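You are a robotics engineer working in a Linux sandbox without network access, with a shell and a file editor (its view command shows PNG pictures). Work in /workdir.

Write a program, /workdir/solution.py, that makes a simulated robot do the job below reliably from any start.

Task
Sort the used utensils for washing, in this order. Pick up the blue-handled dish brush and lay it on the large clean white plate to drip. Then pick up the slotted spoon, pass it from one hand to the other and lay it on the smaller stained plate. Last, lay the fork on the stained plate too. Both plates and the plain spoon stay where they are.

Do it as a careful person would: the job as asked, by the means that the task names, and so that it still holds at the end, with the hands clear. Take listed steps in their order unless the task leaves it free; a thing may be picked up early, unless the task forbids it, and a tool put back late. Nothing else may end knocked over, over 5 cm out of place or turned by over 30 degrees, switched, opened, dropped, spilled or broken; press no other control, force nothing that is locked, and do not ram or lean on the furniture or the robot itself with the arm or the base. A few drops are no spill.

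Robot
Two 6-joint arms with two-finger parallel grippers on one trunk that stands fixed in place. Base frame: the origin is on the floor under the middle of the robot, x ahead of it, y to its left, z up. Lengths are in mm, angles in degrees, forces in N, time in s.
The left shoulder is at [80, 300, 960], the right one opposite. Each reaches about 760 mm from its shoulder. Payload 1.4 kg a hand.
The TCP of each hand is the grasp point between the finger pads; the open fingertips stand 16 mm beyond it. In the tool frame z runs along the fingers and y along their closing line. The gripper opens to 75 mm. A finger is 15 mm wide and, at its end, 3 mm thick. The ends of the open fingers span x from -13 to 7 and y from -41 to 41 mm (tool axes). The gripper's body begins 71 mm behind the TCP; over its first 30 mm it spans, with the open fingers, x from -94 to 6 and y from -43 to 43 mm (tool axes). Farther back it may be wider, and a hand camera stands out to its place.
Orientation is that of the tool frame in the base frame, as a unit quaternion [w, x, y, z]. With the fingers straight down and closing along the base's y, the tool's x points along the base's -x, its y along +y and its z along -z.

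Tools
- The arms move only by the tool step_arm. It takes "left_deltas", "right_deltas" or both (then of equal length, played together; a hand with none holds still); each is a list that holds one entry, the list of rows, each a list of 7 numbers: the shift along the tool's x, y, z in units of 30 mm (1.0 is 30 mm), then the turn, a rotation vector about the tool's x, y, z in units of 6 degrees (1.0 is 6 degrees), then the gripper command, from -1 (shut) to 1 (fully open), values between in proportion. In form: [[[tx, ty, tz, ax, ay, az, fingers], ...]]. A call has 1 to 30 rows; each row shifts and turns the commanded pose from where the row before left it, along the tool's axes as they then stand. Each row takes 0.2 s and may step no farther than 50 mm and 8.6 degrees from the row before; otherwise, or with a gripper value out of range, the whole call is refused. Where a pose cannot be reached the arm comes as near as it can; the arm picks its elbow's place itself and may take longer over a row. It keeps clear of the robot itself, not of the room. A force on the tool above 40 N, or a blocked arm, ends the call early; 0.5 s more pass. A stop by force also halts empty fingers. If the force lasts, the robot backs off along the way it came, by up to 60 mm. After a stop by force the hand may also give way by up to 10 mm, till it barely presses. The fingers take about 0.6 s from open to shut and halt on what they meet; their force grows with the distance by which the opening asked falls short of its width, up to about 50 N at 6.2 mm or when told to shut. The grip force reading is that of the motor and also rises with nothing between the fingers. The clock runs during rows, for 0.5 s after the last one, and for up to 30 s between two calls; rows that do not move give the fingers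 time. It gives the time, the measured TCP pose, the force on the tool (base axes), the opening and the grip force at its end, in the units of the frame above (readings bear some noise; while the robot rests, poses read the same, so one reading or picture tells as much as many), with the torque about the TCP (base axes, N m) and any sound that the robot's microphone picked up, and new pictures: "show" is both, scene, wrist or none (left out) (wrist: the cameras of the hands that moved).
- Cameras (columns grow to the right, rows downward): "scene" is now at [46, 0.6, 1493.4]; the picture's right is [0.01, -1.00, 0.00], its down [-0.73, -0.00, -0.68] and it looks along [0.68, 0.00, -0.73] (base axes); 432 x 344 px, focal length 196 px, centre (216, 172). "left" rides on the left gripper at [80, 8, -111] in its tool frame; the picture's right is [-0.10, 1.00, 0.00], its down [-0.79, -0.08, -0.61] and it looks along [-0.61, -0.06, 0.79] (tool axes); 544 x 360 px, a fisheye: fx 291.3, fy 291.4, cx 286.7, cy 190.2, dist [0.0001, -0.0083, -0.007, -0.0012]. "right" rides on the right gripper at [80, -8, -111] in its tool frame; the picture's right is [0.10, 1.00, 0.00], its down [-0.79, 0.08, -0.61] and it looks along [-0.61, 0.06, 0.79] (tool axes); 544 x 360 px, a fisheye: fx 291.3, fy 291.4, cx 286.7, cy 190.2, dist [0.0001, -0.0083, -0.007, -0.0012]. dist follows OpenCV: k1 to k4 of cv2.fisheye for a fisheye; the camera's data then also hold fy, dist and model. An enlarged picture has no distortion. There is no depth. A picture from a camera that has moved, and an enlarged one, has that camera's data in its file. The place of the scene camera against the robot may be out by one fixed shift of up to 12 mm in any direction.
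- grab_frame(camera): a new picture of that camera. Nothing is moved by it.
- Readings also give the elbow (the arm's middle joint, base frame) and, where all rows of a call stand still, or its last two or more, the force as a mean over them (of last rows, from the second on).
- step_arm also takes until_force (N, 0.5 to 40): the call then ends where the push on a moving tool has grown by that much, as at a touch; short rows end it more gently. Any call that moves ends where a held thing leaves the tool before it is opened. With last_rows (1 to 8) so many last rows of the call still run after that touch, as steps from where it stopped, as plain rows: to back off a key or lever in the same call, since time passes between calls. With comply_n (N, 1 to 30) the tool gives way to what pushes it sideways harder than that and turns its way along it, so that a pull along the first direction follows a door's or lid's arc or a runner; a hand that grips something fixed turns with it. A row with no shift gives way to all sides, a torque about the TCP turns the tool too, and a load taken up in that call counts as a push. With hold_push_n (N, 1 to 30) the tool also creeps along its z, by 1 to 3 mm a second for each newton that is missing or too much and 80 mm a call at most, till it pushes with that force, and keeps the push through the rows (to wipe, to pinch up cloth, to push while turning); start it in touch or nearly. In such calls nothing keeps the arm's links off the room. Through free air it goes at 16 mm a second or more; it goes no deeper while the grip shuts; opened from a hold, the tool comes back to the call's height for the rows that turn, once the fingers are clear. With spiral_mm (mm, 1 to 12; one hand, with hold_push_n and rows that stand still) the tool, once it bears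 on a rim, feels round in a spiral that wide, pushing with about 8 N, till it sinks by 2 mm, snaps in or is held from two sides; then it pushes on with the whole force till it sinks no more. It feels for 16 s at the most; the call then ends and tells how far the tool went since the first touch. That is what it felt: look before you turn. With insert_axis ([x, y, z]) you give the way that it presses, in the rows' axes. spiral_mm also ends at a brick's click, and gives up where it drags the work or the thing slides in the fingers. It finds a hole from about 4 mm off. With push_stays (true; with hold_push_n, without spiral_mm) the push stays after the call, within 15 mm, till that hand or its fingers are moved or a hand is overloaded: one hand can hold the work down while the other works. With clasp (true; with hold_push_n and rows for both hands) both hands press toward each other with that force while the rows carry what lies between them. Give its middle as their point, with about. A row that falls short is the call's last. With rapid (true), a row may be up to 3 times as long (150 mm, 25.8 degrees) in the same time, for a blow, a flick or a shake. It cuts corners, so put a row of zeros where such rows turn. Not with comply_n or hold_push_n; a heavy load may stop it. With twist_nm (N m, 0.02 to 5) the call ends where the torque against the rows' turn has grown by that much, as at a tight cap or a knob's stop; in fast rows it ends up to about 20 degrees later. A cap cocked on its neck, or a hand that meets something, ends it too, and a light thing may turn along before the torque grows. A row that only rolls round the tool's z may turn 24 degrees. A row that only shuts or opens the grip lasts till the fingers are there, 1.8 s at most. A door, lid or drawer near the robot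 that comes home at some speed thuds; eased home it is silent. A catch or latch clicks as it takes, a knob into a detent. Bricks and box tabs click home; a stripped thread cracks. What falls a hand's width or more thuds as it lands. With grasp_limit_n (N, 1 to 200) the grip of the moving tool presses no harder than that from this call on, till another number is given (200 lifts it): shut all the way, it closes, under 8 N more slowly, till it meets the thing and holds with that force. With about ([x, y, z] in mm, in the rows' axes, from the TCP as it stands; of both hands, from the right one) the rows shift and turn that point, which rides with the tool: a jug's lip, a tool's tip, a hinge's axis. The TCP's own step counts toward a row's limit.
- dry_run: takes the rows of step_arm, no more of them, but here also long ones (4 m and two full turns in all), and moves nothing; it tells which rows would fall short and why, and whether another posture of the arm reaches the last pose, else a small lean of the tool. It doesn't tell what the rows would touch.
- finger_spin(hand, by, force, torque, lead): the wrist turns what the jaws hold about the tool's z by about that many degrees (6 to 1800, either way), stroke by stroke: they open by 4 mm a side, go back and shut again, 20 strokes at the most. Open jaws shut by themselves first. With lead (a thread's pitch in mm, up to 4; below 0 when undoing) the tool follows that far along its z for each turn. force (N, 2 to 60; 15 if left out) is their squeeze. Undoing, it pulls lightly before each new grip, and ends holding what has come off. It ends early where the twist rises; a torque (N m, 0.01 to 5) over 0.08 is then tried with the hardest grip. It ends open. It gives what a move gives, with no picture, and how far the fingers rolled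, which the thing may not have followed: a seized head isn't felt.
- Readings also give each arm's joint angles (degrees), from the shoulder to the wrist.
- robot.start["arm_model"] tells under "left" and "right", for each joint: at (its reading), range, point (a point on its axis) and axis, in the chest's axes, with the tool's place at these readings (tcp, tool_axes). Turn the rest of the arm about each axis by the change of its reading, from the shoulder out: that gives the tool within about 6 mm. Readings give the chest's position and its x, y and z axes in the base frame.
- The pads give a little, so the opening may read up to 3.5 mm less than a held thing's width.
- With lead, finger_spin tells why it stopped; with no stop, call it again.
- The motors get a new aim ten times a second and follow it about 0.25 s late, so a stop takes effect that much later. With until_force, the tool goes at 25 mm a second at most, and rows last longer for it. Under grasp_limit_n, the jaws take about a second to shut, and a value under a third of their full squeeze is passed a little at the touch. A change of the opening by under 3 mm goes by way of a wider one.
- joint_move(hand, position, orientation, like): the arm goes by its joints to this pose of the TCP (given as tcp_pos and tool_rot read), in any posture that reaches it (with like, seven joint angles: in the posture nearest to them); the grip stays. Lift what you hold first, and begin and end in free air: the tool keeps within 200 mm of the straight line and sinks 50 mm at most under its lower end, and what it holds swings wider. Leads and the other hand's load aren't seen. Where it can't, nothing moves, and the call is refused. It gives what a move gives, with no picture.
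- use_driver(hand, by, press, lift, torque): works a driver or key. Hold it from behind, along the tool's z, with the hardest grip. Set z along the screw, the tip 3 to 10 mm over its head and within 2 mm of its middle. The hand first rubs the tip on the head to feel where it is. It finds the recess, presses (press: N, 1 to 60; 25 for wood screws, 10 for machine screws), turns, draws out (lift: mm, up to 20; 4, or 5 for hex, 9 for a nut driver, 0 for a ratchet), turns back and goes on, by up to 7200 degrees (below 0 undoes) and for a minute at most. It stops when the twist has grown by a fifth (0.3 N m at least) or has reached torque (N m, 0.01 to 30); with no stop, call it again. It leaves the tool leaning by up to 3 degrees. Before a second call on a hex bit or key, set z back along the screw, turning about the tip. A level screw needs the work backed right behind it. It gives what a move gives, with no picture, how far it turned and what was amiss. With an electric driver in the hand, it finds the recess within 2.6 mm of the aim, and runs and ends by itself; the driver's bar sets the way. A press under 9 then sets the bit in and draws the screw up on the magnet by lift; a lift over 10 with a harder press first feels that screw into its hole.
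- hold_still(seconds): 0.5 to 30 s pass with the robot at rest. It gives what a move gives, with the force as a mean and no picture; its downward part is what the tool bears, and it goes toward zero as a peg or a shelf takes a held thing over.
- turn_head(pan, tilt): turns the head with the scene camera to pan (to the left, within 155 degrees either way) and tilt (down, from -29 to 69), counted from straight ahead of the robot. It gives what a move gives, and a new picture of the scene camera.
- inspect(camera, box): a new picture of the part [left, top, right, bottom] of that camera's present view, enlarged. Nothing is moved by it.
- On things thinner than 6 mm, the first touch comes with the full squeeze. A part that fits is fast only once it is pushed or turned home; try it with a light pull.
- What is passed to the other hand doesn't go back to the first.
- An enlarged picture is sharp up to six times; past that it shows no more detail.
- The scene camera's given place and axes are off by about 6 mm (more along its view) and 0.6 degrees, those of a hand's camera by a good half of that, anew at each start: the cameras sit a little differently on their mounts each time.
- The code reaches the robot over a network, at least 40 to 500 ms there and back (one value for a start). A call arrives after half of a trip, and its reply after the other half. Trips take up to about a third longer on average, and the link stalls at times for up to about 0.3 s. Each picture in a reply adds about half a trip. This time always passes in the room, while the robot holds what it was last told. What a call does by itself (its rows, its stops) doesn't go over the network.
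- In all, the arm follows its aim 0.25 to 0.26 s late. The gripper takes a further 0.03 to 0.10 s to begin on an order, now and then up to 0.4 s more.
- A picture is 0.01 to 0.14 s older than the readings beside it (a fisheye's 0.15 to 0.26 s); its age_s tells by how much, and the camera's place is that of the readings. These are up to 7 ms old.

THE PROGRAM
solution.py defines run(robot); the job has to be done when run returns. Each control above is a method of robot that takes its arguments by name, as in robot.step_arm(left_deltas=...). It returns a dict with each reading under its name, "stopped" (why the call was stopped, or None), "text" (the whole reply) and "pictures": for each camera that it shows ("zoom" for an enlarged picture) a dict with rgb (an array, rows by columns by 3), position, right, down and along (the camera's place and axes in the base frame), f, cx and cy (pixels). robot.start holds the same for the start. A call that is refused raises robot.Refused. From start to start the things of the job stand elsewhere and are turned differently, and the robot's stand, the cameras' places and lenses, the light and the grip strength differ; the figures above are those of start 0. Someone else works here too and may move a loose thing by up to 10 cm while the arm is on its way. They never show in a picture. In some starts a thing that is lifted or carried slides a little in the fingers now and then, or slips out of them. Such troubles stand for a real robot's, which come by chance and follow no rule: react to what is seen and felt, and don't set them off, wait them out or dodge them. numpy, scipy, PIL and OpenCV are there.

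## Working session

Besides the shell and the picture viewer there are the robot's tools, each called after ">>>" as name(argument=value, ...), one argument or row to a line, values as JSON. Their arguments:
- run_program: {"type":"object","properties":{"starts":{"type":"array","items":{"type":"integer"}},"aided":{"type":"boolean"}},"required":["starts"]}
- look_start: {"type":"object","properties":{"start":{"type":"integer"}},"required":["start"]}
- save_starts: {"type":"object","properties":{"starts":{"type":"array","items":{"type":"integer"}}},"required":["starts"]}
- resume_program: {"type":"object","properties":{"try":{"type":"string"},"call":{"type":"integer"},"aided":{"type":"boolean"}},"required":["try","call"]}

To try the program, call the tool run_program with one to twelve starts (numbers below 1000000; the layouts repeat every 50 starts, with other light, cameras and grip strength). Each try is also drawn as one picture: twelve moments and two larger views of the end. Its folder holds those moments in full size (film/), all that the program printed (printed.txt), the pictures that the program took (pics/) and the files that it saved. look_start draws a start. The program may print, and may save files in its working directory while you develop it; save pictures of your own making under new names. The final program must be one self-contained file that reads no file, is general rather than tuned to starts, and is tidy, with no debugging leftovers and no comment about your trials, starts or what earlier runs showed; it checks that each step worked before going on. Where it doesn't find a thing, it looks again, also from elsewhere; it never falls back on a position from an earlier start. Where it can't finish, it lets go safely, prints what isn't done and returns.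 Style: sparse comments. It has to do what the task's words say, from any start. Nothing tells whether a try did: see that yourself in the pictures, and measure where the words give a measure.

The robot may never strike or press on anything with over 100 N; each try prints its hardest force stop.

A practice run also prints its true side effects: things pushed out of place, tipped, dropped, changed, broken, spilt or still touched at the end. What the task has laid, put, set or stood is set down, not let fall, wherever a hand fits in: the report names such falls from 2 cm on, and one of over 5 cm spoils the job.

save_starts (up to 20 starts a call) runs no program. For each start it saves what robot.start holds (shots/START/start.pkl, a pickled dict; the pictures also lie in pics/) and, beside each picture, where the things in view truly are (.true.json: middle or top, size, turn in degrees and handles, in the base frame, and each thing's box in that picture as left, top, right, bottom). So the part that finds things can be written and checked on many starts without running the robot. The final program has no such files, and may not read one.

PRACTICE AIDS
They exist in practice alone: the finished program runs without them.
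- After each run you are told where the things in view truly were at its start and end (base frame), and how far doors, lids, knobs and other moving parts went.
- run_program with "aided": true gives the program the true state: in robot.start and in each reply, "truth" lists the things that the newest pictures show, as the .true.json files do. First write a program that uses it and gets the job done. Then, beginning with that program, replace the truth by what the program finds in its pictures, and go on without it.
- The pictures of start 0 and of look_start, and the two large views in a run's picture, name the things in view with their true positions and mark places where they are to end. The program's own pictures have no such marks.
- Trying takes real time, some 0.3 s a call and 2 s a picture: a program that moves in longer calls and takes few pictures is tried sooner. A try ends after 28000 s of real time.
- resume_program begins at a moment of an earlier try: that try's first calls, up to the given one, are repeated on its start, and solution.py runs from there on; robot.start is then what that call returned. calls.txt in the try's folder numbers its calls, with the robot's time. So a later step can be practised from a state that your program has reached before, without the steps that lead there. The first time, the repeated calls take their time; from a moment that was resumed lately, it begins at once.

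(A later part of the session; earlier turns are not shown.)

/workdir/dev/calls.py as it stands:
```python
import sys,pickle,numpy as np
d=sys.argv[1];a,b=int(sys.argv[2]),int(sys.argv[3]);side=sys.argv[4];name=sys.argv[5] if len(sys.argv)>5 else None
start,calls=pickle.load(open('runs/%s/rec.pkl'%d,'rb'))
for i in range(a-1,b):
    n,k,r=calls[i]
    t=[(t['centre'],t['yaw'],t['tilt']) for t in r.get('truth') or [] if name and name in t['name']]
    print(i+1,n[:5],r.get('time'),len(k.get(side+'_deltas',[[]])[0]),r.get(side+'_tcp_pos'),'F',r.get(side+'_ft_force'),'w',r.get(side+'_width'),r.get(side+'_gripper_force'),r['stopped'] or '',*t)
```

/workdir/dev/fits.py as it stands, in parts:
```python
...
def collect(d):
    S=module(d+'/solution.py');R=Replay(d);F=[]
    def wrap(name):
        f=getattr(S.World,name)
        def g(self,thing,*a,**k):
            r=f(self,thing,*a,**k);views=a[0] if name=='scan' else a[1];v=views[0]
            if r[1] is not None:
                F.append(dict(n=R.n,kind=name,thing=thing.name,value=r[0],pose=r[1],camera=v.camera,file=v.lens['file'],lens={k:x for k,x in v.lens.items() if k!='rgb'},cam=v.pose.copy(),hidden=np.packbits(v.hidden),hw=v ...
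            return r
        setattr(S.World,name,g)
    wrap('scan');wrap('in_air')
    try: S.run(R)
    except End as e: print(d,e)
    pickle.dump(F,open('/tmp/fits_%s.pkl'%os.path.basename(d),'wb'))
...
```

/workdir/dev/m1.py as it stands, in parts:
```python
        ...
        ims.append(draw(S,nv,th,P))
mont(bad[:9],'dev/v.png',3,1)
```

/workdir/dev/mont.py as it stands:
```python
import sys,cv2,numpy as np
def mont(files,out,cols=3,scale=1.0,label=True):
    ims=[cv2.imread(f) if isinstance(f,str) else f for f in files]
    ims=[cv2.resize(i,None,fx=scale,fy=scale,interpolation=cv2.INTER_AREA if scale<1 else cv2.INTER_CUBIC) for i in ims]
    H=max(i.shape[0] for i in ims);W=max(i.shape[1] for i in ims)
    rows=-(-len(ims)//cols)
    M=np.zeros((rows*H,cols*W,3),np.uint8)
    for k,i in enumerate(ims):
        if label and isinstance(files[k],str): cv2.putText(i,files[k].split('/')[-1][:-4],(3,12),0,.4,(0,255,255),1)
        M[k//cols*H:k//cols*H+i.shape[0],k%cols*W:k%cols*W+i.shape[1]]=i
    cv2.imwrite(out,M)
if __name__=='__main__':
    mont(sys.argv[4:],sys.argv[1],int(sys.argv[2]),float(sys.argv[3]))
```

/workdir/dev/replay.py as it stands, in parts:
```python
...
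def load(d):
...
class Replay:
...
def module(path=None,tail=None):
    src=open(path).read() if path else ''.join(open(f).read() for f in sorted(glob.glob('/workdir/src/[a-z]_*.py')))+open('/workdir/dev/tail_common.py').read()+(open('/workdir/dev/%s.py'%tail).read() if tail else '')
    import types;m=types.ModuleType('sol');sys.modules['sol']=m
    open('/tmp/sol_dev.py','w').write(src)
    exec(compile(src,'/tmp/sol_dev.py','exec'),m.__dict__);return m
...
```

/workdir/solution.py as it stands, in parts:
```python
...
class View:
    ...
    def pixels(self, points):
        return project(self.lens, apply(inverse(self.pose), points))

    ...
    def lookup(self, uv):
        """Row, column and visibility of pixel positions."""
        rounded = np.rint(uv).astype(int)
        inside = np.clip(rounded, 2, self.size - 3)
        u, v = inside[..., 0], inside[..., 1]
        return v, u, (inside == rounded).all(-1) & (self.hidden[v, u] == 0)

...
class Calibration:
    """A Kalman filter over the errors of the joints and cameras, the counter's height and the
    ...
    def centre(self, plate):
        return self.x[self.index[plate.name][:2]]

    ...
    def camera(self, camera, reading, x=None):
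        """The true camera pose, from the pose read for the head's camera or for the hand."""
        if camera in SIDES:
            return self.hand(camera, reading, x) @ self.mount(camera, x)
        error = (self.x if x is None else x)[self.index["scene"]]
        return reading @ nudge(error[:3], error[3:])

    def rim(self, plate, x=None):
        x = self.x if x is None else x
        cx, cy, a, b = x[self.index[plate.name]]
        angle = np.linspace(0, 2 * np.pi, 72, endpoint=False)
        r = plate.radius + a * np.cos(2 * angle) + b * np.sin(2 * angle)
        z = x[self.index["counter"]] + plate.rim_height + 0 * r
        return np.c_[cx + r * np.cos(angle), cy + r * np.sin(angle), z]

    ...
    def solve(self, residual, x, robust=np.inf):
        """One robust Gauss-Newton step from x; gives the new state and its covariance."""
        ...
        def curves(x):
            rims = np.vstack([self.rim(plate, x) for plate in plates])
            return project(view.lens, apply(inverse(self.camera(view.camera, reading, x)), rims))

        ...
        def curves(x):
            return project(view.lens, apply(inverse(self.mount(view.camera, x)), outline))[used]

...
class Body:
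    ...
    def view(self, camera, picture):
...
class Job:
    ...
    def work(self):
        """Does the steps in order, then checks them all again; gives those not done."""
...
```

View /workdir/runs/013_start15/film.png

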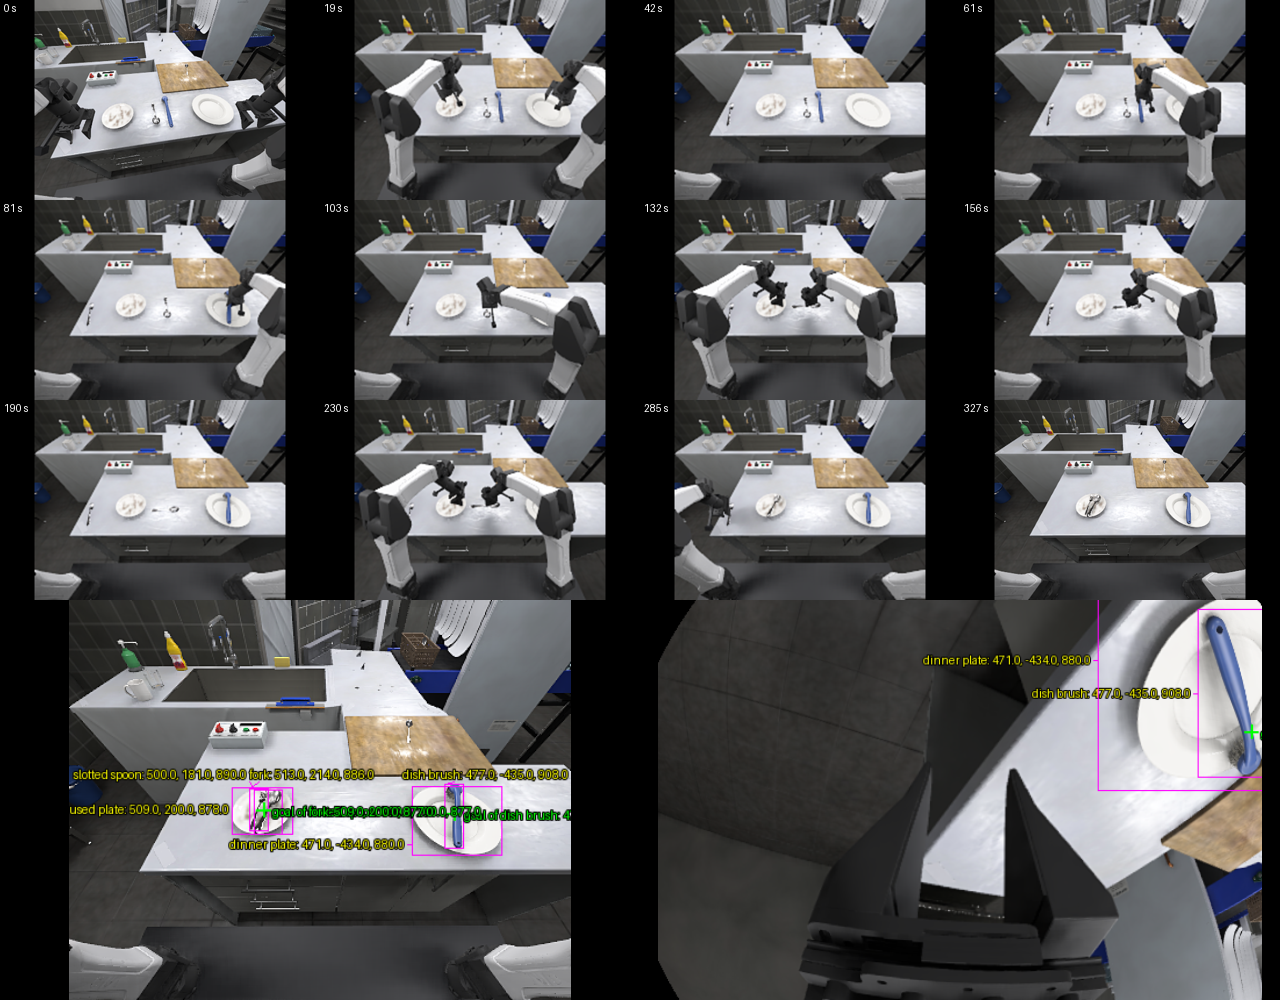

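```bash
cd /workdir; head -3 runs/013_start15/log.txt; tail -22 runs/013_start15/log.txt; cat > dev/cal.py <<'E'
import sys; sys.path.insert(0,'/workdir/dev')
from replay import *
import mont
d=sys.argv[1];side=sys.argv[2];stop=int(sys.argv[3])
S=module(tail='t_full') if len(sys.argv)>4 else module(d+'/solution.py')
R=Replay(d,stop);ims=[]
old=S.Calibration.fit_edges
def fe(self,view,image,curves,normals,least,noise,reaches):
    uv0=curves(self.x);x0=self.x.copy()
    ok=old(self,view,image,curves,normals,least,noise,reaches)
    if view.camera==side:
        im=np.ascontiguousarray(view.rgb[...,::-1]).astype(np.uint8)
        for u,v in np.clip(uv0,-99,999): cv2.circle(im,(int(u),int(v)),1,(255,0,0),-1)
        for u,v in np.clip(curves(self.x),-99,999): cv2.circle(im,(int(u),int(v)),1,(0,0,255),-1)
        cv2.putText(im,'%d %s'%(R.n,ok),(5,15),0,.5,(0,255,255),1)
        if im.shape[0]>400: im=cv2.resize(im,(360,360))
        ims.append(im)
        if side!='scene':
            i=self.index;print(R.n,ok,'off',self.x[i[side,'offset']],'slope',self.x[i[side,'slope']],'mount',self.x[i[side,'mount']],'scene',self.x[i['scene']],'%.1f'%self.counter,self.centre(S.STAINED_PLATE))
    return ok
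S.Calibration.fit_edges=fe
try: S.Job(R).work()
except End as e: print(e)
mont.mont(ims[-9:],'dev/v.png',3,.9)
E
python3 dev/cal.py runs/013_start15 left 160
```

```text
 23 survey {'right', 'left'} {'right', 'left'} 878.95
 30 find dish brush 0.91 0.00
 38 find slotted spoon 0.73 0.00
191 find slotted spoon 0.74 -1.19
191 lies_on slotted spoon [102.3  90.7  20.5]
193 find fork 0.80 0.00
193 choose fork [-25.   0.  21.   0.] 0.34
196 follow fork 0.63 [ 0.8 -1.9  1.1] -1.29
198 follow fork 0.54 [-3.9  1.2  0. ] 0.41
208 touch True [ 3.   3.6 -9. ]
209 hold left 9.60 7.89
211 hold left 9.60 7.89
211 laying 0.03 [508.2 216.5 887.9] -10.00
214 hold left 9.60 7.89
215 in_air fork 0.66 [ 7.4 -5.  -0.7  0.1 -0.8  2.5]
216 hold left 9.60 8.87
224 lay touch True [ 5.1 -2.  -6.9]
229 find fork 0.77 0.00
229 lies_on fork [87.5 85.6 12.7]
231 find dish brush 0.81 0.00
231 lies_on dish brush [125.1 125.8   9.8]
233 find slotted spoon 0.66 -1.19
233 lies_on slotted spoon [101.4  91.3  19.7]
235 find fork 0.78 0.00
235 lies_on fork [88.3 84.9 13.1]
8 True off [-0.  0. -0. -0.  0. -0.] slope [0. 0. 0. 0. 0. 0.] mount [ 0.   0.1  0.2  1.7 -3.1 -1.6] scene [ 0.2  0.1 -0.   3.9 -0.1  5.6] 884.8 [501.1 190.7]
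9 True off [-0.4 -1.1  0.3 -2.  -0.3  1. ] slope [-0.   0.1  0.  -0.1  0.   0. ] mount [-0.1  0.   0.1  1.7 -3.5 -1.6] scene [ 0.2  0.1  0.1  5.2 -1.   5.9] 884.5 [502.  188.6]
13 False off [-0.8 -0.8  0.9 -2.6 -0.2  1.4] slope [-0.1  0.   0.  -0.1  0.   0. ] mount [-0.1  0.   0.1  1.8 -3.6 -1.6] scene [ 0.3  0.1 -0.   3.   3.8 11.6] 878.5 [502.6 191.6]
17 False off [-0.6 -0.8  0.8 -2.7 -0.3  1.2] slope [-0.   0.   0.  -0.1  0.   0. ] mount [-0.1  0.   0.1  1.7 -3.6 -1.6] scene [ 0.6  0.1  0.   3.8  6.8 12.3] 880.0 [503.2 189.6]
21 False off [-0.7 -0.9  0.9 -2.6 -0.2  1.4] slope [-0.1  0.   0.  -0.1  0.   0. ] mount [-0.1  0.   0.1  1.7 -3.6 -1.6] scene [ 0.5  0.1 -0.   2.2  5.1 11.9] 879.7 [502.9 191.5]
97 False off [-1.1 -0.8  0.9 -2.8  0.1  1.7] slope [-0.1  0.   0.  -0.1  0.   0. ] mount [-0.1  0.   0.1  1.7 -3.6 -1.6] scene [ 0.4  0.4  0.3 -4.9  4.  12.8] 879.0 [505.3 195.5]
slotted spoon: the left hand does not hold the slotted spoon
155 False off [-1.1 -0.7  0.9 -2.8  0.1  1.7] slope [-0.1  0.   0.  -0.1  0.   0. ] mount [-0.1  0.   0.1  1.7 -3.6 -1.6] scene [ 0.4  0.4  0.3 -5.2  3.9 12.8] 878.8 [505.3 195.7]
end
```

View /workdir/dev/v.png

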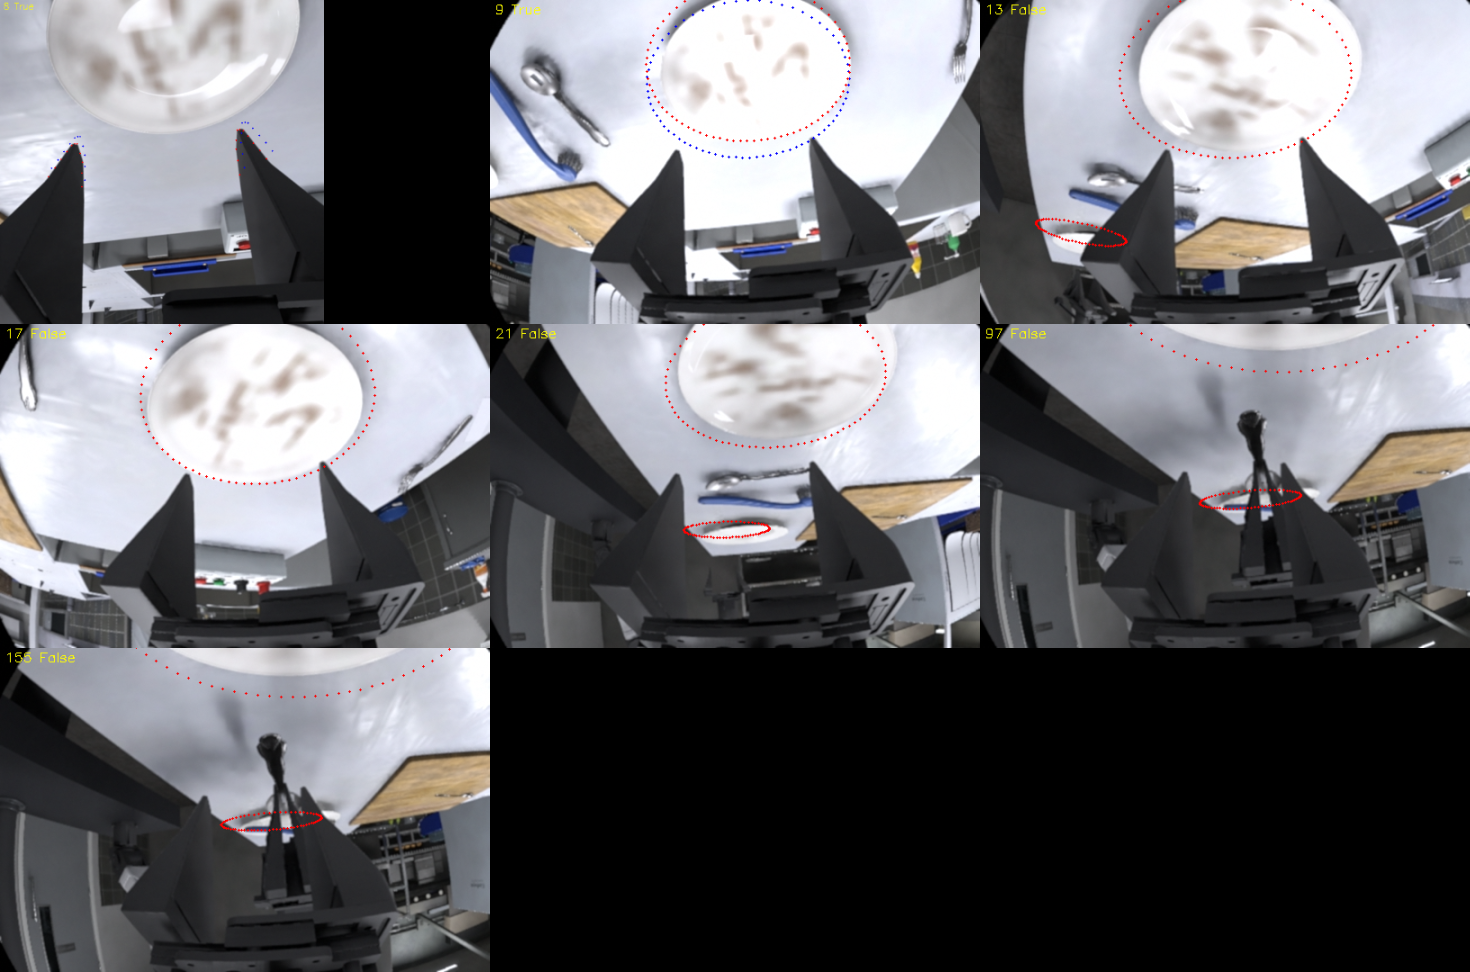

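```bash
cd /workdir; cat > dev/rims.py <<'E'
import sys; sys.path.insert(0,'/workdir/dev')
from replay import *
import mont,io,contextlib
ims=[]
for d in sys.argv[1:]:
    S=module(d+'/solution.py');R=Replay(d);out=[]
    old=S.Calibration.see_rims
    def sr(self,view,reading,plates,doubt):
        x0=self.x.copy();P0=self.P.copy()
        uv0=np.vstack([view.pixels(self.rim(p)) for p in plates]);vis=view.lookup(uv0)[2].sum()
        ok=old(self,view,reading,plates,doubt)
        uv=np.vstack([view.pixels(self.rim(p)) for p in plates])
        if view.camera!='scene' or not ok:
            out.append('%s%d:%s'%(view.camera[0],R.n,'%.0f'%((self.x-x0)@np.linalg.solve(P0,self.x-x0)) if ok else 'FAIL(%d)'%vis))
        if not ok:
            im=np.ascontiguousarray(view.rgb[...,::-1]).astype(np.uint8)
            for u,v in np.clip(uv,-99,999): cv2.circle(im,(int(u),int(v)),1,(0,0,255),-1)
            cv2.putText(im,'%s %d'%(d[-12:],R.n),(5,15),0,.5,(0,255,255),1)
            cv2.imwrite('/tmp/rimfail_%s_%03d.png'%(d.split('/')[-1],R.n),im if im.shape[0]<400 else cv2.resize(im,(360,360)))
        return ok
    S.Calibration.see_rims=sr
    with contextlib.redirect_stdout(io.StringIO()):
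        try: S.Job(R).work()
        except End as e: out.append(str(e))
    print(d[-11:],' '.join(out),flush=True)
E
rm -f /tmp/rimfail*; (timeout 570 python3 dev/rims.py runs/013_start{14,16,17,18,20,25} > /tmp/r1.txt &  timeout 570 python3 dev/rims.py runs/013_start{26,27,29,35,39} > /tmp/r2.txt; wait); cat /tmp/r1.txt /tmp/r2.txt
```

```text
013_start14 l11:11 r13:1 l15:2 r16:5 l18:1 r19:1 l21:6 r22:0 r49:1 r62:1 r76:4 r93:0 l96:2 l112:6 l128:5 l143:2
013_start16 l11:7 r13:2 l15:2 r16:2 l18:1 r19:0 l21:2 r22:1 r49:2 r60:0 r77:1 r92:2 l97:2 l112:2 l132:6 l147:1
013_start17 l9:2 r11:2 l13:FAIL(95) r15:1 l17:5 r18:0 l20:12 r21:1 r48:3 r61:1 r71:1 r89:4 r104:1 l107:2 l122:FAIL(98) l156:6
013_start18 l12:6 r14:6 l16:3 r17:9 l19:2 r20:1 l22:1 r23:2 r51:6 r61:1 r81:4 r96:3 l103:1 l118:2 l140:5 l153:3
013_start20 l11:10 r13:2 l15:29 r16:2 l18:15 r19:1 l21:6 r22:2 r49:6 r61:0 r76:9 r106:3 r135:2 r150:4 r153:1 l156:1 l173:8 l201:10 l228:3 l244:3
013_start25 l11:4 r13:3 l15:2 r16:26 l18:3 r19:7 l21:3 r22:24 r50:13 r64:2 r80:8 r99:1 r134:3 r148:3 l151:1 l166:4 l196:3 l210:2
013_start26 l11:2 r13:8 l15:4 r16:2 l18:1 r19:2 l21:2 r22:7 r49:4 r59:1 r82:4 r97:3 l100:1 l115:3 l134:3 l150:0
013_start27 l11:5 r13:2 l16:2 r17:1 l19:1 r20:1 l22:2 r23:0 r51:0 r61:0 r77:2 r97:2 l102:1 l116:2 l132:FAIL(18) l146:1 l150:1
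013_start29 l9:6 r11:5 l14:9 r15:1 l18:1 r19:0 l21:1 r22:1 r50:2 r65:1 r87:1 r106:5 l110:1 l125:2 l146:2 l161:1 l177:4
013_start35 l9:4 r11:1 l13:3 r14:2 l16:2 r17:2 l19:1 r20:0 r48:FAIL(26) s60:FAIL(54) s62:FAIL(72) s63:FAIL(72) s64:FAIL(72) s76:FAIL(72) r86:0 r95:1 r112:2 r126:1 l132:FAIL(29) l147:3 l179:3
013_start39 l11:3 r13:4 l15:5 r16:1 l18:2 r19:0 l21:1 r22:1 r49:1 r61:1 r77:2 r93:4 l96:1 l112:3 l130:3 l146:1 s157:FAIL(72)
```

```bash
cd /workdir; python3 dev/mont.py dev/v.png 3 .85 /tmp/rimfail_013_start17_013.png /tmp/rimfail_013_start17_122.png /tmp/rimfail_013_start35_048.png /tmp/rimfail_013_start35_060.png /tmp/rimfail_013_start35_062.png /tmp/rimfail_013_start35_132.png /tmp/rimfail_013_start39_157.png /tmp/rimfail_013_start27_132.png runs/013_start35/pics/061_zoom.png; sed -n '/choose dish/,/choose slotted/p' runs/013_start35/log.txt
```

```text
 45 choose dish brush [ 0.  0. 36.  0.] 6.41
 49 follow dish brush 0.72 [ 0.7 -3.   0. ] -0.08
 51 follow dish brush 0.69 [-0.6 -1.1  0. ] 0.07
 56 hold right 18.30 18.15
 58 hold right 18.30 18.15
 58 laying 0.11 [ 549.  -359.9  890.4] -5.00
 64 SETBACK dish brush: the large plate is not to be seen
 78 plate refound large plate [ -6.  -78.4]
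 84 find dish brush 0.88 1.78
 84 choose dish brush [ 0.  0. 18.  0.] 2.68
 87 follow dish brush 0.85 [-3.8  0.1  0. ] 0.29
 89 follow dish brush 0.83 [-0.2 -0.4 -0. ] -0.39
 91 hold right 19.00 18.15
 92 hold right 19.00 18.15
 92 laying 4.32 [ 535.7 -436.2  890.5] -15.00
 95 hold right 19.00 18.15
 96 in_air dish brush 0.77 [ 1.1  1.2  0.1  1.7  2.3 -0.2]
 98 hold right 19.00 18.32
102 lay touch True [1.2 0.2 1.8]
107 find dish brush 0.79 1.78
107 lies_on dish brush [121.7 129.1  13.1]
109 find slotted spoon 0.79 0.00
109 choose slotted spoon [-42.   0.  39.   0.] 7.83[ WARN:0@0.040] global loadsave.cpp:275 findDecoder imread_('runs/013_start35/pics/061_zoom.png'): can't open/read file: check file path/integrity
Traceback (most recent call last):
  File "/workdir/dev/mont.py", line 13, in <module>
    mont(sys.argv[4:],sys.argv[1],int(sys.argv[2]),float(sys.argv[3]))
    ~~~~^^^^^^^^^^^^^^^^^^^^^^^^^^^^^^^^^^^^^^^^^^^^^^^^^^^^^^^^^^^^^^
  File "/workdir/dev/mont.py", line 4, in mont
    ims=[cv2.resize(i,None,fx=scale,fy=scale,interpolation=cv2.INTER_AREA if scale<1 else cv2.INTER_CUBIC) for i in ims]
         ~~~~~~~~~~^^^^^^^^^^^^^^^^^^^^^^^^^^^^^^^^^^^^^^^^^^^^^^^^^^^^^^^^^^^^^^^^^^^^^^^^^^^^^^^^^^^^^^^
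cv2.error: OpenCV(4.12.0) /io/opencv/modules/imgproc/src/resize.cpp:4208: error: (-215:Assertion failed) !ssize.empty() in function 'resize'
```

View /workdir/dev/v.png

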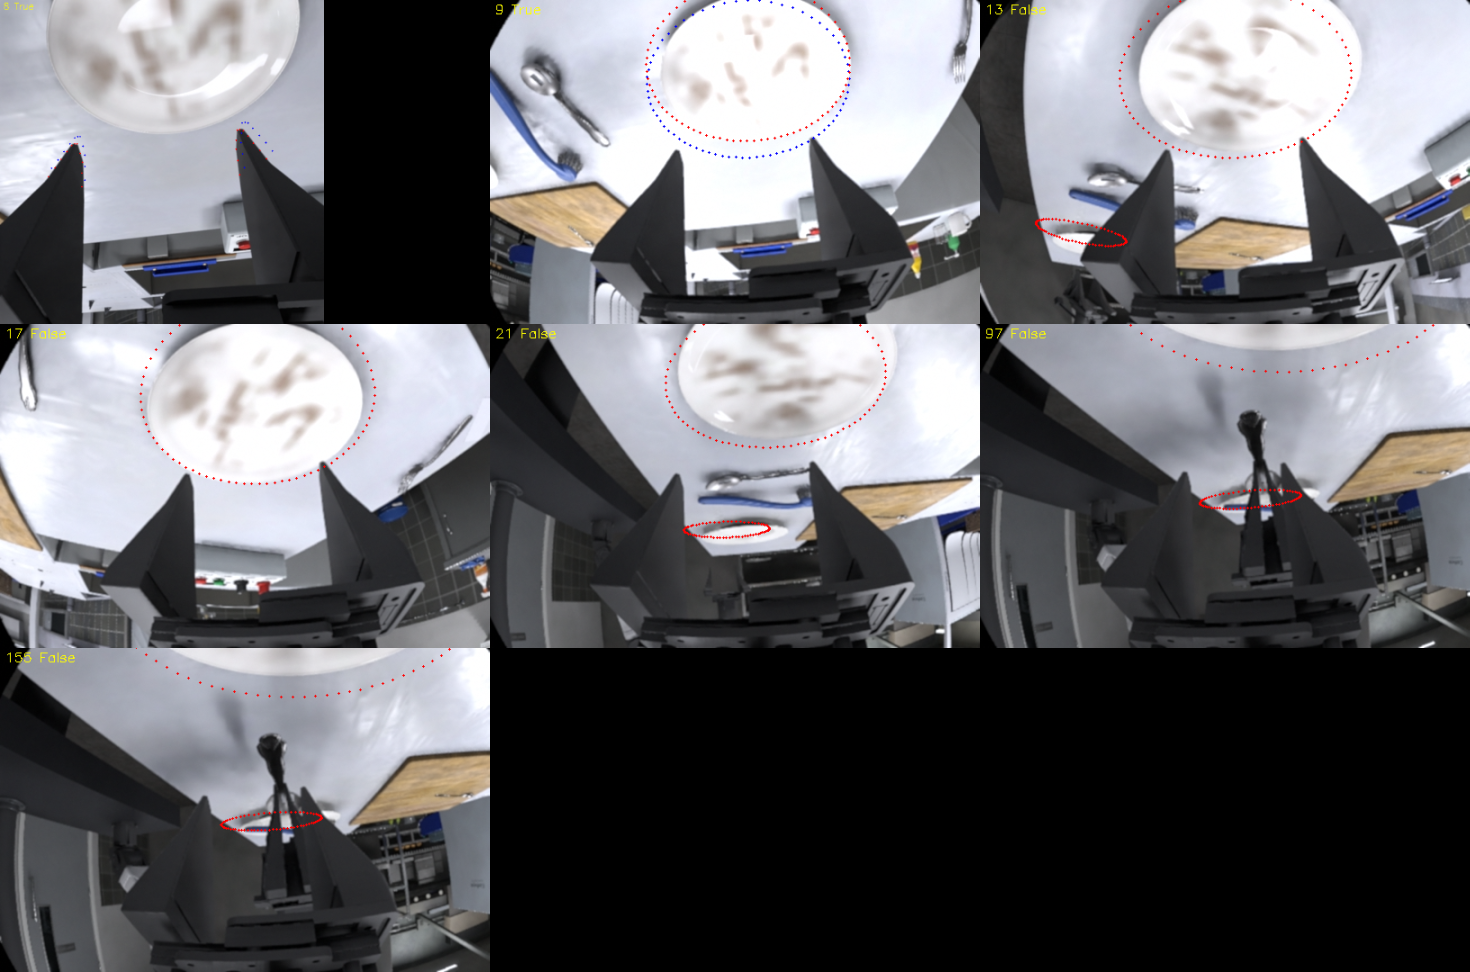

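```bash
cd /workdir; python3 dev/mont.py dev/v.png 3 .85 /tmp/rimfail_013_start17_013.png /tmp/rimfail_013_start17_122.png /tmp/rimfail_013_start35_048.png /tmp/rimfail_013_start35_060.png /tmp/rimfail_013_start35_062.png /tmp/rimfail_013_start35_132.png /tmp/rimfail_013_start39_157.png /tmp/rimfail_013_start27_132.png /tmp/rimfail_013_start35_063.png
```

```text
(no output)
```

View /workdir/dev/v.png

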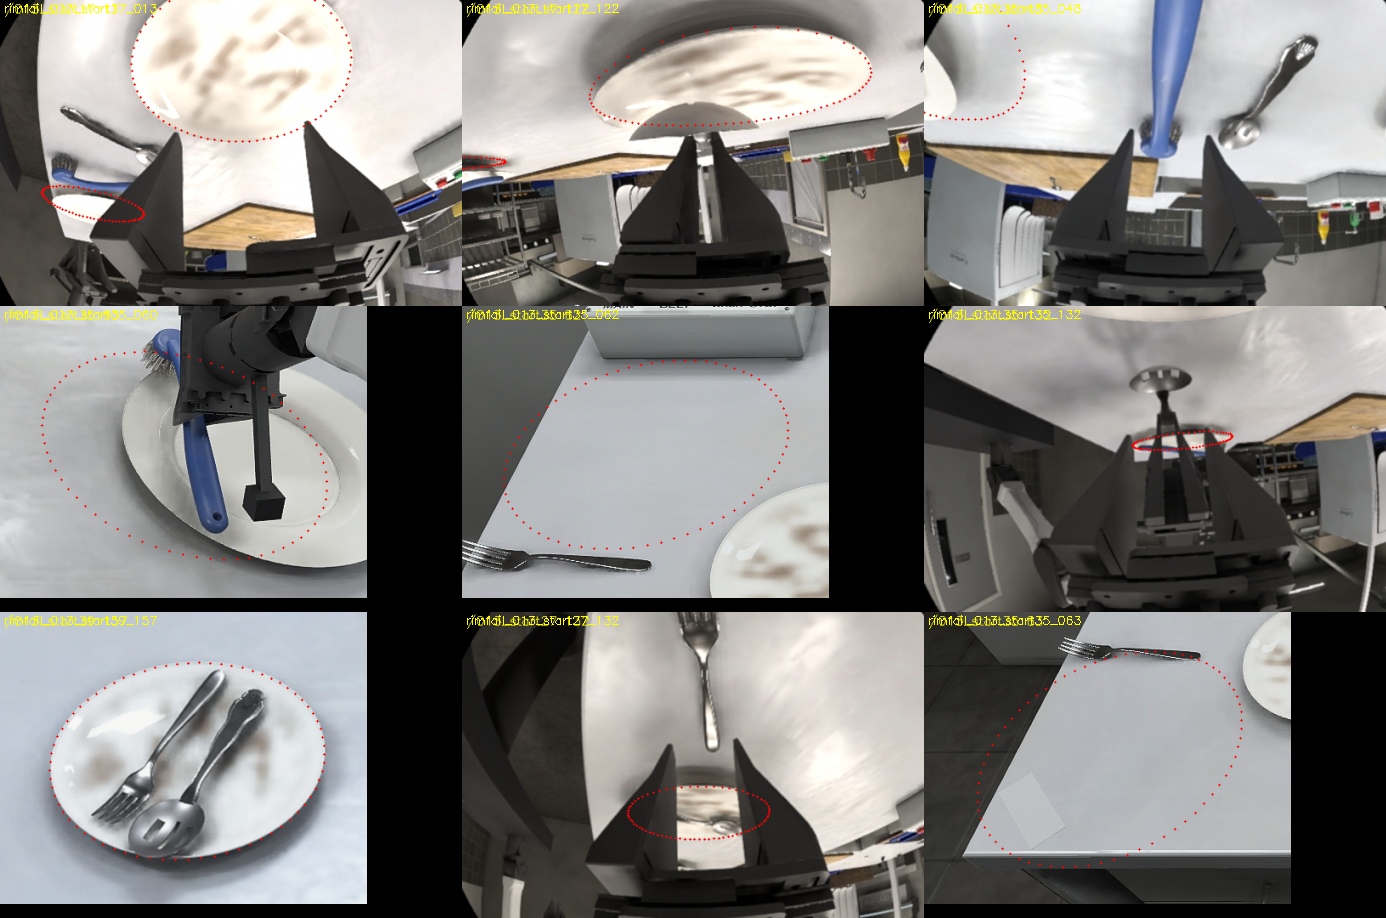

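```bash
cd /workdir; sed -n '/choose slotted/,/taker/p' runs/013_start20/log.txt; python3 dev/calls.py 013_start20 83 91 right slotted; python3 dev/calls.py 013_start20 113 120 right slotted;python3 dev/calls.py 013_start20 143 149 right slotted;  python3 dev/calls.py 013_start20 209 214 left fork; sed -n '/choose slotted/,/taker/p' runs/013_start25/log.txt;  python3 dev/calls.py 013_start25 110 119 right slotted
```

```text
 73 choose slotted spoon [-42.   0.  45.   0.] 12.50
 77 follow slotted spoon 0.60 [-5.3  5.2 -0.9] -1.73
 79 follow slotted spoon 0.57 [2.  1.3 0. ] 0.20
 87 touch True [3.  2.2 0.1]
 88 hold right 15.00 15.15
 90   ! stopped in row 1 (right hand): the held thing left the tool; the commanded pose is now the measured one
 90 SETBACK slotted spoon: stopped in row 1 (right hand): the held thing left the tool; the commanded pose is now the measured one
103 find slotted spoon 0.82 -0.21
103 choose slotted spoon [-42.   0.  45.   0.] 12.50
107 follow slotted spoon 0.61 [-4.1  5.1 -0.4] -1.33
109 follow slotted spoon 0.53 [0.6 0.1 0. ] 0.23
116 touch True [4.  4.4 0.6]
117 hold right 15.30 15.15
119   ! stopped in row 1 (right hand): the held thing left the tool; the commanded pose is now the measured one
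119 SETBACK slotted spoon: stopped in row 1 (right hand): the held thing left the tool; the commanded pose is now the measured one
132 find slotted spoon 0.83 1.11
132 choose slotted spoon [-42.   0.  45.   0.] 12.50
136 follow slotted spoon 0.61 [-3.1  3.5 -0.3] -1.31
138 follow slotted spoon 0.54 [-1.4 -0.5  0. ] -0.02
145 touch True [2.4 3.9 0.4]
146 hold right 15.10 15.15
148 hold right 15.10 15.15
148 passing 11.00 [527.7  31.  919.6] 90.00
150 hold right 15.10 15.15
151 in_air slotted spoon 0.78 [-9.6  2.8 -2.  -3.5  1.7  0.6]
151 passing 12.98 [527.7 -13.7 920.1] 90.00
153 hold right 15.10 13.89
154 in_air slotted spoon 0.84 [ 1.3 -0.1 -0.2 -0.8  0.7 -1.3]
158 in_air slotted spoon 0.60 [-0.   1.9  3.4  1.9  1.1  2.8]
160 in_air slotted spoon 0.53 [-0.6  0.5 -0.2  0.9 -2.  -1.6]
160 hold right 15.10 14.11
164 taker off [-0.4 -0.5 -0.1]
83 step_ 115.5 2 [470.9, 32.5, 888.5] F [0.5, 0.6, 2.2] w 41.4 0.0  ([516.0, 42.0, 878.0], 11.0, 0)
84 step_ 116.5 2 [470.9, 31.7, 885.2] F [-0.3, 0.4, 1.6] w 41.4 0.1  ([516.0, 42.0, 878.0], 11.0, 0)
85 step_ 117.5 2 [470.5, 32.4, 884.8] F [-0.3, 0.1, 6.2] w 41.4 0.1  ([516.0, 42.0, 878.0], 11.0, 0)
86 step_ 118.5 2 [471.7, 32.9, 884.9] F [-1.2, 0.7, 3.2] w 41.4 0.0  ([516.0, 42.0, 878.0], 11.0, 0)
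87 step_ 119.5 2 [472.2, 33.3, 884.7] F [-0.1, 1.4, 5.5] w 41.4 0.5  ([516.0, 42.0, 878.0], 11.0, 0)
88 step_ 121.3 5 [474.3, 32.2, 884.4] F [-0.3, -1.4, 5.1] w 15.0 53.5  ([518.0, 41.0, 878.0], 11.0, 1)
89 step_ 123.7 9 [471.9, 31.1, 924.0] F [1.3, 0.9, -1.8] w 0.0 26.7  ([508.0, 38.0, 878.0], 10.0, 0)
90 step_ 124.4 3 [472.4, 31.0, 924.5] F [0.4, 0.6, 0.3] w 0.0 26.8 stopped in row 1 (right hand): the held thing left the tool; the commanded pose is now the measured one ([508.0, 38.0, 878.0], 10.0, 0)
91 step_ 126.2 5 [472.3, 31.0, 924.4] F [-0.3, 0.2, 0.3] w 20.2 0.1  ([508.0, 38.0, 878.0], 10.0, 0)
113 step_ 170.7 2 [463.0, 30.1, 888.1] F [-0.7, 0.5, 2.1] w 41.1 0.1  ([508.0, 38.0, 878.0], 10.0, 0)
114 step_ 171.7 2 [463.3, 30.6, 885.2] F [0.1, 0.7, 2.3] w 41.1 0.0  ([508.0, 38.0, 878.0], 10.0, 0)
115 step_ 172.7 2 [464.0, 31.3, 885.2] F [-0.2, 0.3, 2.5] w 41.1 0.0  ([508.0, 38.0, 878.0], 10.0, 0)
116 step_ 173.6 2 [464.3, 31.3, 884.8] F [0.8, 1.3, 5.8] w 41.1 0.0  ([508.0, 38.0, 878.0], 10.0, 0)
117 step_ 175.4 5 [466.6, 28.2, 884.6] F [-0.8, 2.2, 4.3] w 15.3 54.1  ([509.0, 37.0, 878.0], 11.0, 1)
118 step_ 177.8 9 [463.1, 24.8, 920.8] F [0.3, 0.2, -2.1] w 0.3 31.0  ([499.0, 32.0, 878.0], 10.0, 0)
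119 step_ 178.6 4 [463.2, 25.3, 920.8] F [0.4, -0.8, 0.0] w 0.3 30.7 stopped in row 1 (right hand): the held thing left the tool; the commanded pose is now the measured one ([499.0, 32.0, 878.0], 10.0, 0)
120 step_ 180.3 5 [463.3, 25.1, 920.8] F [0.7, 1.5, -0.3] w 19.8 0.0  ([499.0, 32.0, 878.0], 10.0, 0)
143 step_ 226.3 2 [452.0, 24.6, 885.1] F [-0.8, 0.4, 2.8] w 40.9 0.1  ([499.0, 32.0, 878.0], 10.0, 0)
144 step_ 227.3 2 [452.3, 24.7, 884.7] F [-1.1, -0.1, 5.2] w 40.9 0.3  ([499.0, 32.0, 878.0], 10.0, 0)
145 step_ 228.3 2 [452.7, 24.9, 884.5] F [-0.1, 0.0, 5.8] w 40.9 0.0  ([499.0, 32.0, 878.0], 10.0, 0)
146 step_ 230.3 5 [454.6, 23.9, 884.2] F [-1.5, 0.6, 5.1] w 15.1 54.0  ([499.0, 33.0, 878.0], 9.0, 1)
147 step_ 232.7 9 [450.3, 19.9, 917.6] F [0.2, -0.1, -3.0] w 15.1 53.7  ([494.0, 29.0, 908.0], 10.0, 3)
148 step_ 234.3 4 [450.8, 20.2, 927.7] F [0.4, 0.4, -2.5] w 15.1 54.3  ([495.0, 30.0, 918.0], 10.0, 3)
149 step_ 240.4 27 [528.2, -19.2, 929.9] F [-2.7, -1.2, -1.1] w 15.1 54.1  ([525.0, 28.0, 921.0], 90.0, 4)
209 step_ 325.0 2 [473.4, 400.0, 889.6] F [0.2, -0.7, 1.6] w 33.2 0.0  ([496.0, 405.0, 878.0], 16.0, 0)
210 step_ 326.0 2 [473.6, 400.1, 889.2] F [0.0, 0.1, 4.3] w 33.2 0.0  ([496.0, 405.0, 878.0], 16.0, 0)
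211 step_ 327.0 2 [473.8, 399.7, 889.1] F [1.6, -0.5, 6.6] w 33.2 0.0  ([496.0, 405.0, 878.0], 16.0, 0)
212 step_ 328.8 5 [474.8, 402.0, 889.2] F [1.2, 0.2, 5.9] w 7.8 54.0  ([496.0, 406.0, 878.0], 16.0, 0)
213 step_ 331.9 10 [472.8, 400.9, 941.3] F [-0.2, -0.6, 0.6] w 0.4 36.9 stopped in row 10 (left hand): the held thing left the tool; the commanded pose is now the measured one ([478.0, 401.0, 878.0], 16.0, 0)
214 step_ 333.7 5 [472.8, 400.6, 941.3] F [1.7, -0.5, -0.1] w 19.9 0.1  ([478.0, 401.0, 878.0], 16.0, 0)
 96 choose slotted spoon [-42.   0.  45.  20.] 28.50
100 follow slotted spoon 0.53 [-4.1  2.9  0.1] -0.58
102 follow slotted spoon 0.60 [ 6.  -2.3  0. ] -0.59
110 touch True [2.1 2.6 1.8]
111 hold right 15.20 15.15
112 hold right 15.10 15.15
112 passing 11.00 [525.9  31.  920.9] 90.00
118   ! stopped in row 18 (right hand): the held thing left the tool; the commanded pose is now the measured one
118 SETBACK slotted spoon: stopped in row 18 (right hand): the held thing left the tool; the commanded pose is now the measured one
131 find slotted spoon 0.73 1.80
131 choose slotted spoon [-42.   0.  45.   0.] 12.56
135 follow slotted spoon 0.64 [-2.4  4.8  0.2] 0.85
137 follow slotted spoon 0.53 [ 0.3 -1.7  0. ] 0.07
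143 touch True [ 3.7  0.4 -0.1]
144 hold right 15.10 15.15
146 hold right 15.10 15.15
146 passing 11.00 [525.  31. 921.] 90.00
148 hold right 15.10 15.15
149 in_air slotted spoon 0.85 [-0.9  1.7  0.5 -2.1  2.  -0.9]
153 in_air slotted spoon 0.70 [ 1.9 -1.1  1.3  0.4  2.1  1.5]
155 in_air slotted spoon 0.61 [-1.5 -0.8  0.   0.4 -0.1  0.4]
155 hold right 15.10 15.10
157 taker off [-0.9 -0.6  0.3]
110 step_ 182.6 2 [429.2, 142.0, 894.2] F [1.9, 7.8, 6.4] w 46.7 0.4  ([477.0, 112.0, 878.0], -26.0, 0)
111 step_ 184.5 5 [431.8, 144.6, 894.6] F [1.1, 3.6, 4.7] w 15.2 53.0  ([488.0, 132.0, 878.0], -4.0, 1)
112 step_ 187.1 9 [430.9, 145.2, 941.7] F [-3.2, -6.1, -2.4] w 15.1 53.0  ([488.0, 132.0, 923.0], -4.0, 2)
113 step_ 194.1 30 [442.8, 119.3, 918.7] F [-2.6, -3.2, -2.0] w 15.1 52.9  ([494.0, 115.0, 892.0], 6.0, 13)
114 step_ 200.9 30 [461.1, 96.8, 924.1] F [5.2, 7.1, 3.5] w 15.4 53.0  ([507.0, 103.0, 895.0], 20.0, 18)
115 step_ 207.6 30 [474.5, 71.2, 920.5] F [-7.6, -6.5, -2.1] w 15.2 52.8  ([511.0, 88.0, 894.0], 37.0, 16)
116 step_ 214.4 30 [489.7, 49.4, 915.5] F [-3.3, -1.4, -0.9] w 15.2 53.0  ([516.0, 75.0, 891.0], 53.0, 14)
117 step_ 221.4 30 [500.0, 25.2, 910.1] F [10.9, 7.9, 1.9] w 15.2 53.0  ([514.0, 58.0, 889.0], 69.0, 11)
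118 step_ 225.5 30 [506.7, 17.3, 945.8] F [0.2, 0.2, -0.6] w 0.3 40.9 stopped in row 18 (right hand): the held thing left the tool; the commanded pose is now the measured one ([510.0, 36.0, 878.0], 76.0, 0)
119 step_ 227.5 5 [507.6, 16.6, 946.0] F [-0.1, 0.8, 0.2] w 19.9 0.1  ([510.0, 36.0, 878.0], 76.0, 0)
```

```bash
cd /workdir; grep -n "True" src/c_robot.py src/f_task.py | grep -v "return True"; python3 - <<'E'
import pickle,glob,numpy as np
for d in sorted(glob.glob('/workdir/runs/01[0-3]_*')):
    start,calls=pickle.load(open(d+'/rec.pkl','rb'))
    run=0;out=[]
    for i,(n,k,r) in enumerate(calls):
        rows=max([len(v[0]) for v in k.values()]) if n=='step_arm' else 0
        if rows==30: run+=1
        else:
            if run>=2: out.append((i+1,run))
            run=0
    if out: print(d[-12:],out)
start,calls=pickle.load(open('/workdir/runs/013_start25/rec.pkl','rb'))
for i in range(109,119): print(i+1,calls[i][2]['right_joint angles'])
E
```

```text
src/c_robot.py:137:                self.move(pace, True, **{side: self.raised(side, hand, missing)})
src/f_task.py:87:        body.move(12, True, **{side: drawn_back(target(), 0, 16)})
src/f_task.py:93:            body.move(6, True, **{side: hand})
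src/f_task.py:141:            body.move(15, True, left=drawn_back(spoon @ taker.hand, back, up))
src/f_task.py:147:        body.move(6, True, left=spoon @ taker.hand)
src/f_task.py:155:        self.passed = True
src/f_task.py:176:        body.move(8, True, **{side: shift(z=12) @ hand})
src/f_task.py:193:            self.body.move(15, True, **{side: self.body.raised(side, drawn_back(hand, back, 0), up)})
src/f_task.py:230:                upset = True
s/010_start2 [(96, 6)]
s/012_start6 [(99, 6)]
/013_start25 [(119, 6)]
/013_start27 [(96, 6)]
/013_start29 [(105, 6)]
110 [58.9, 56.1, 0.0, 49.0, 47.0, 132.7, 50.9]
111 [58.8, 55.9, 0.0, 49.7, 45.4, 132.8, 50.9]
112 [58.8, 59.6, 0.0, 31.6, 60.7, 132.2, 51.0]
113 [54.1, 59.2, 0.0, 34.2, 60.3, 120.7, 34.3]
114 [49.0, 57.1, 0.0, 35.7, 59.2, 109.1, 17.2]
115 [43.8, 55.9, 0.0, 37.5, 59.7, 96.4, -0.3]
116 [38.7, 54.6, 0.0, 40.7, 58.4, 84.1, -17.5]
117 [33.5, 53.6, 0.0, 43.9, 58.9, 71.8, -35.0]
118 [30.9, 55.4, 0.0, 33.2, 67.9, 64.9, -43.9]
119 [30.8, 55.4, 0.0, 33.0, 67.9, 64.9, -44.0]
```

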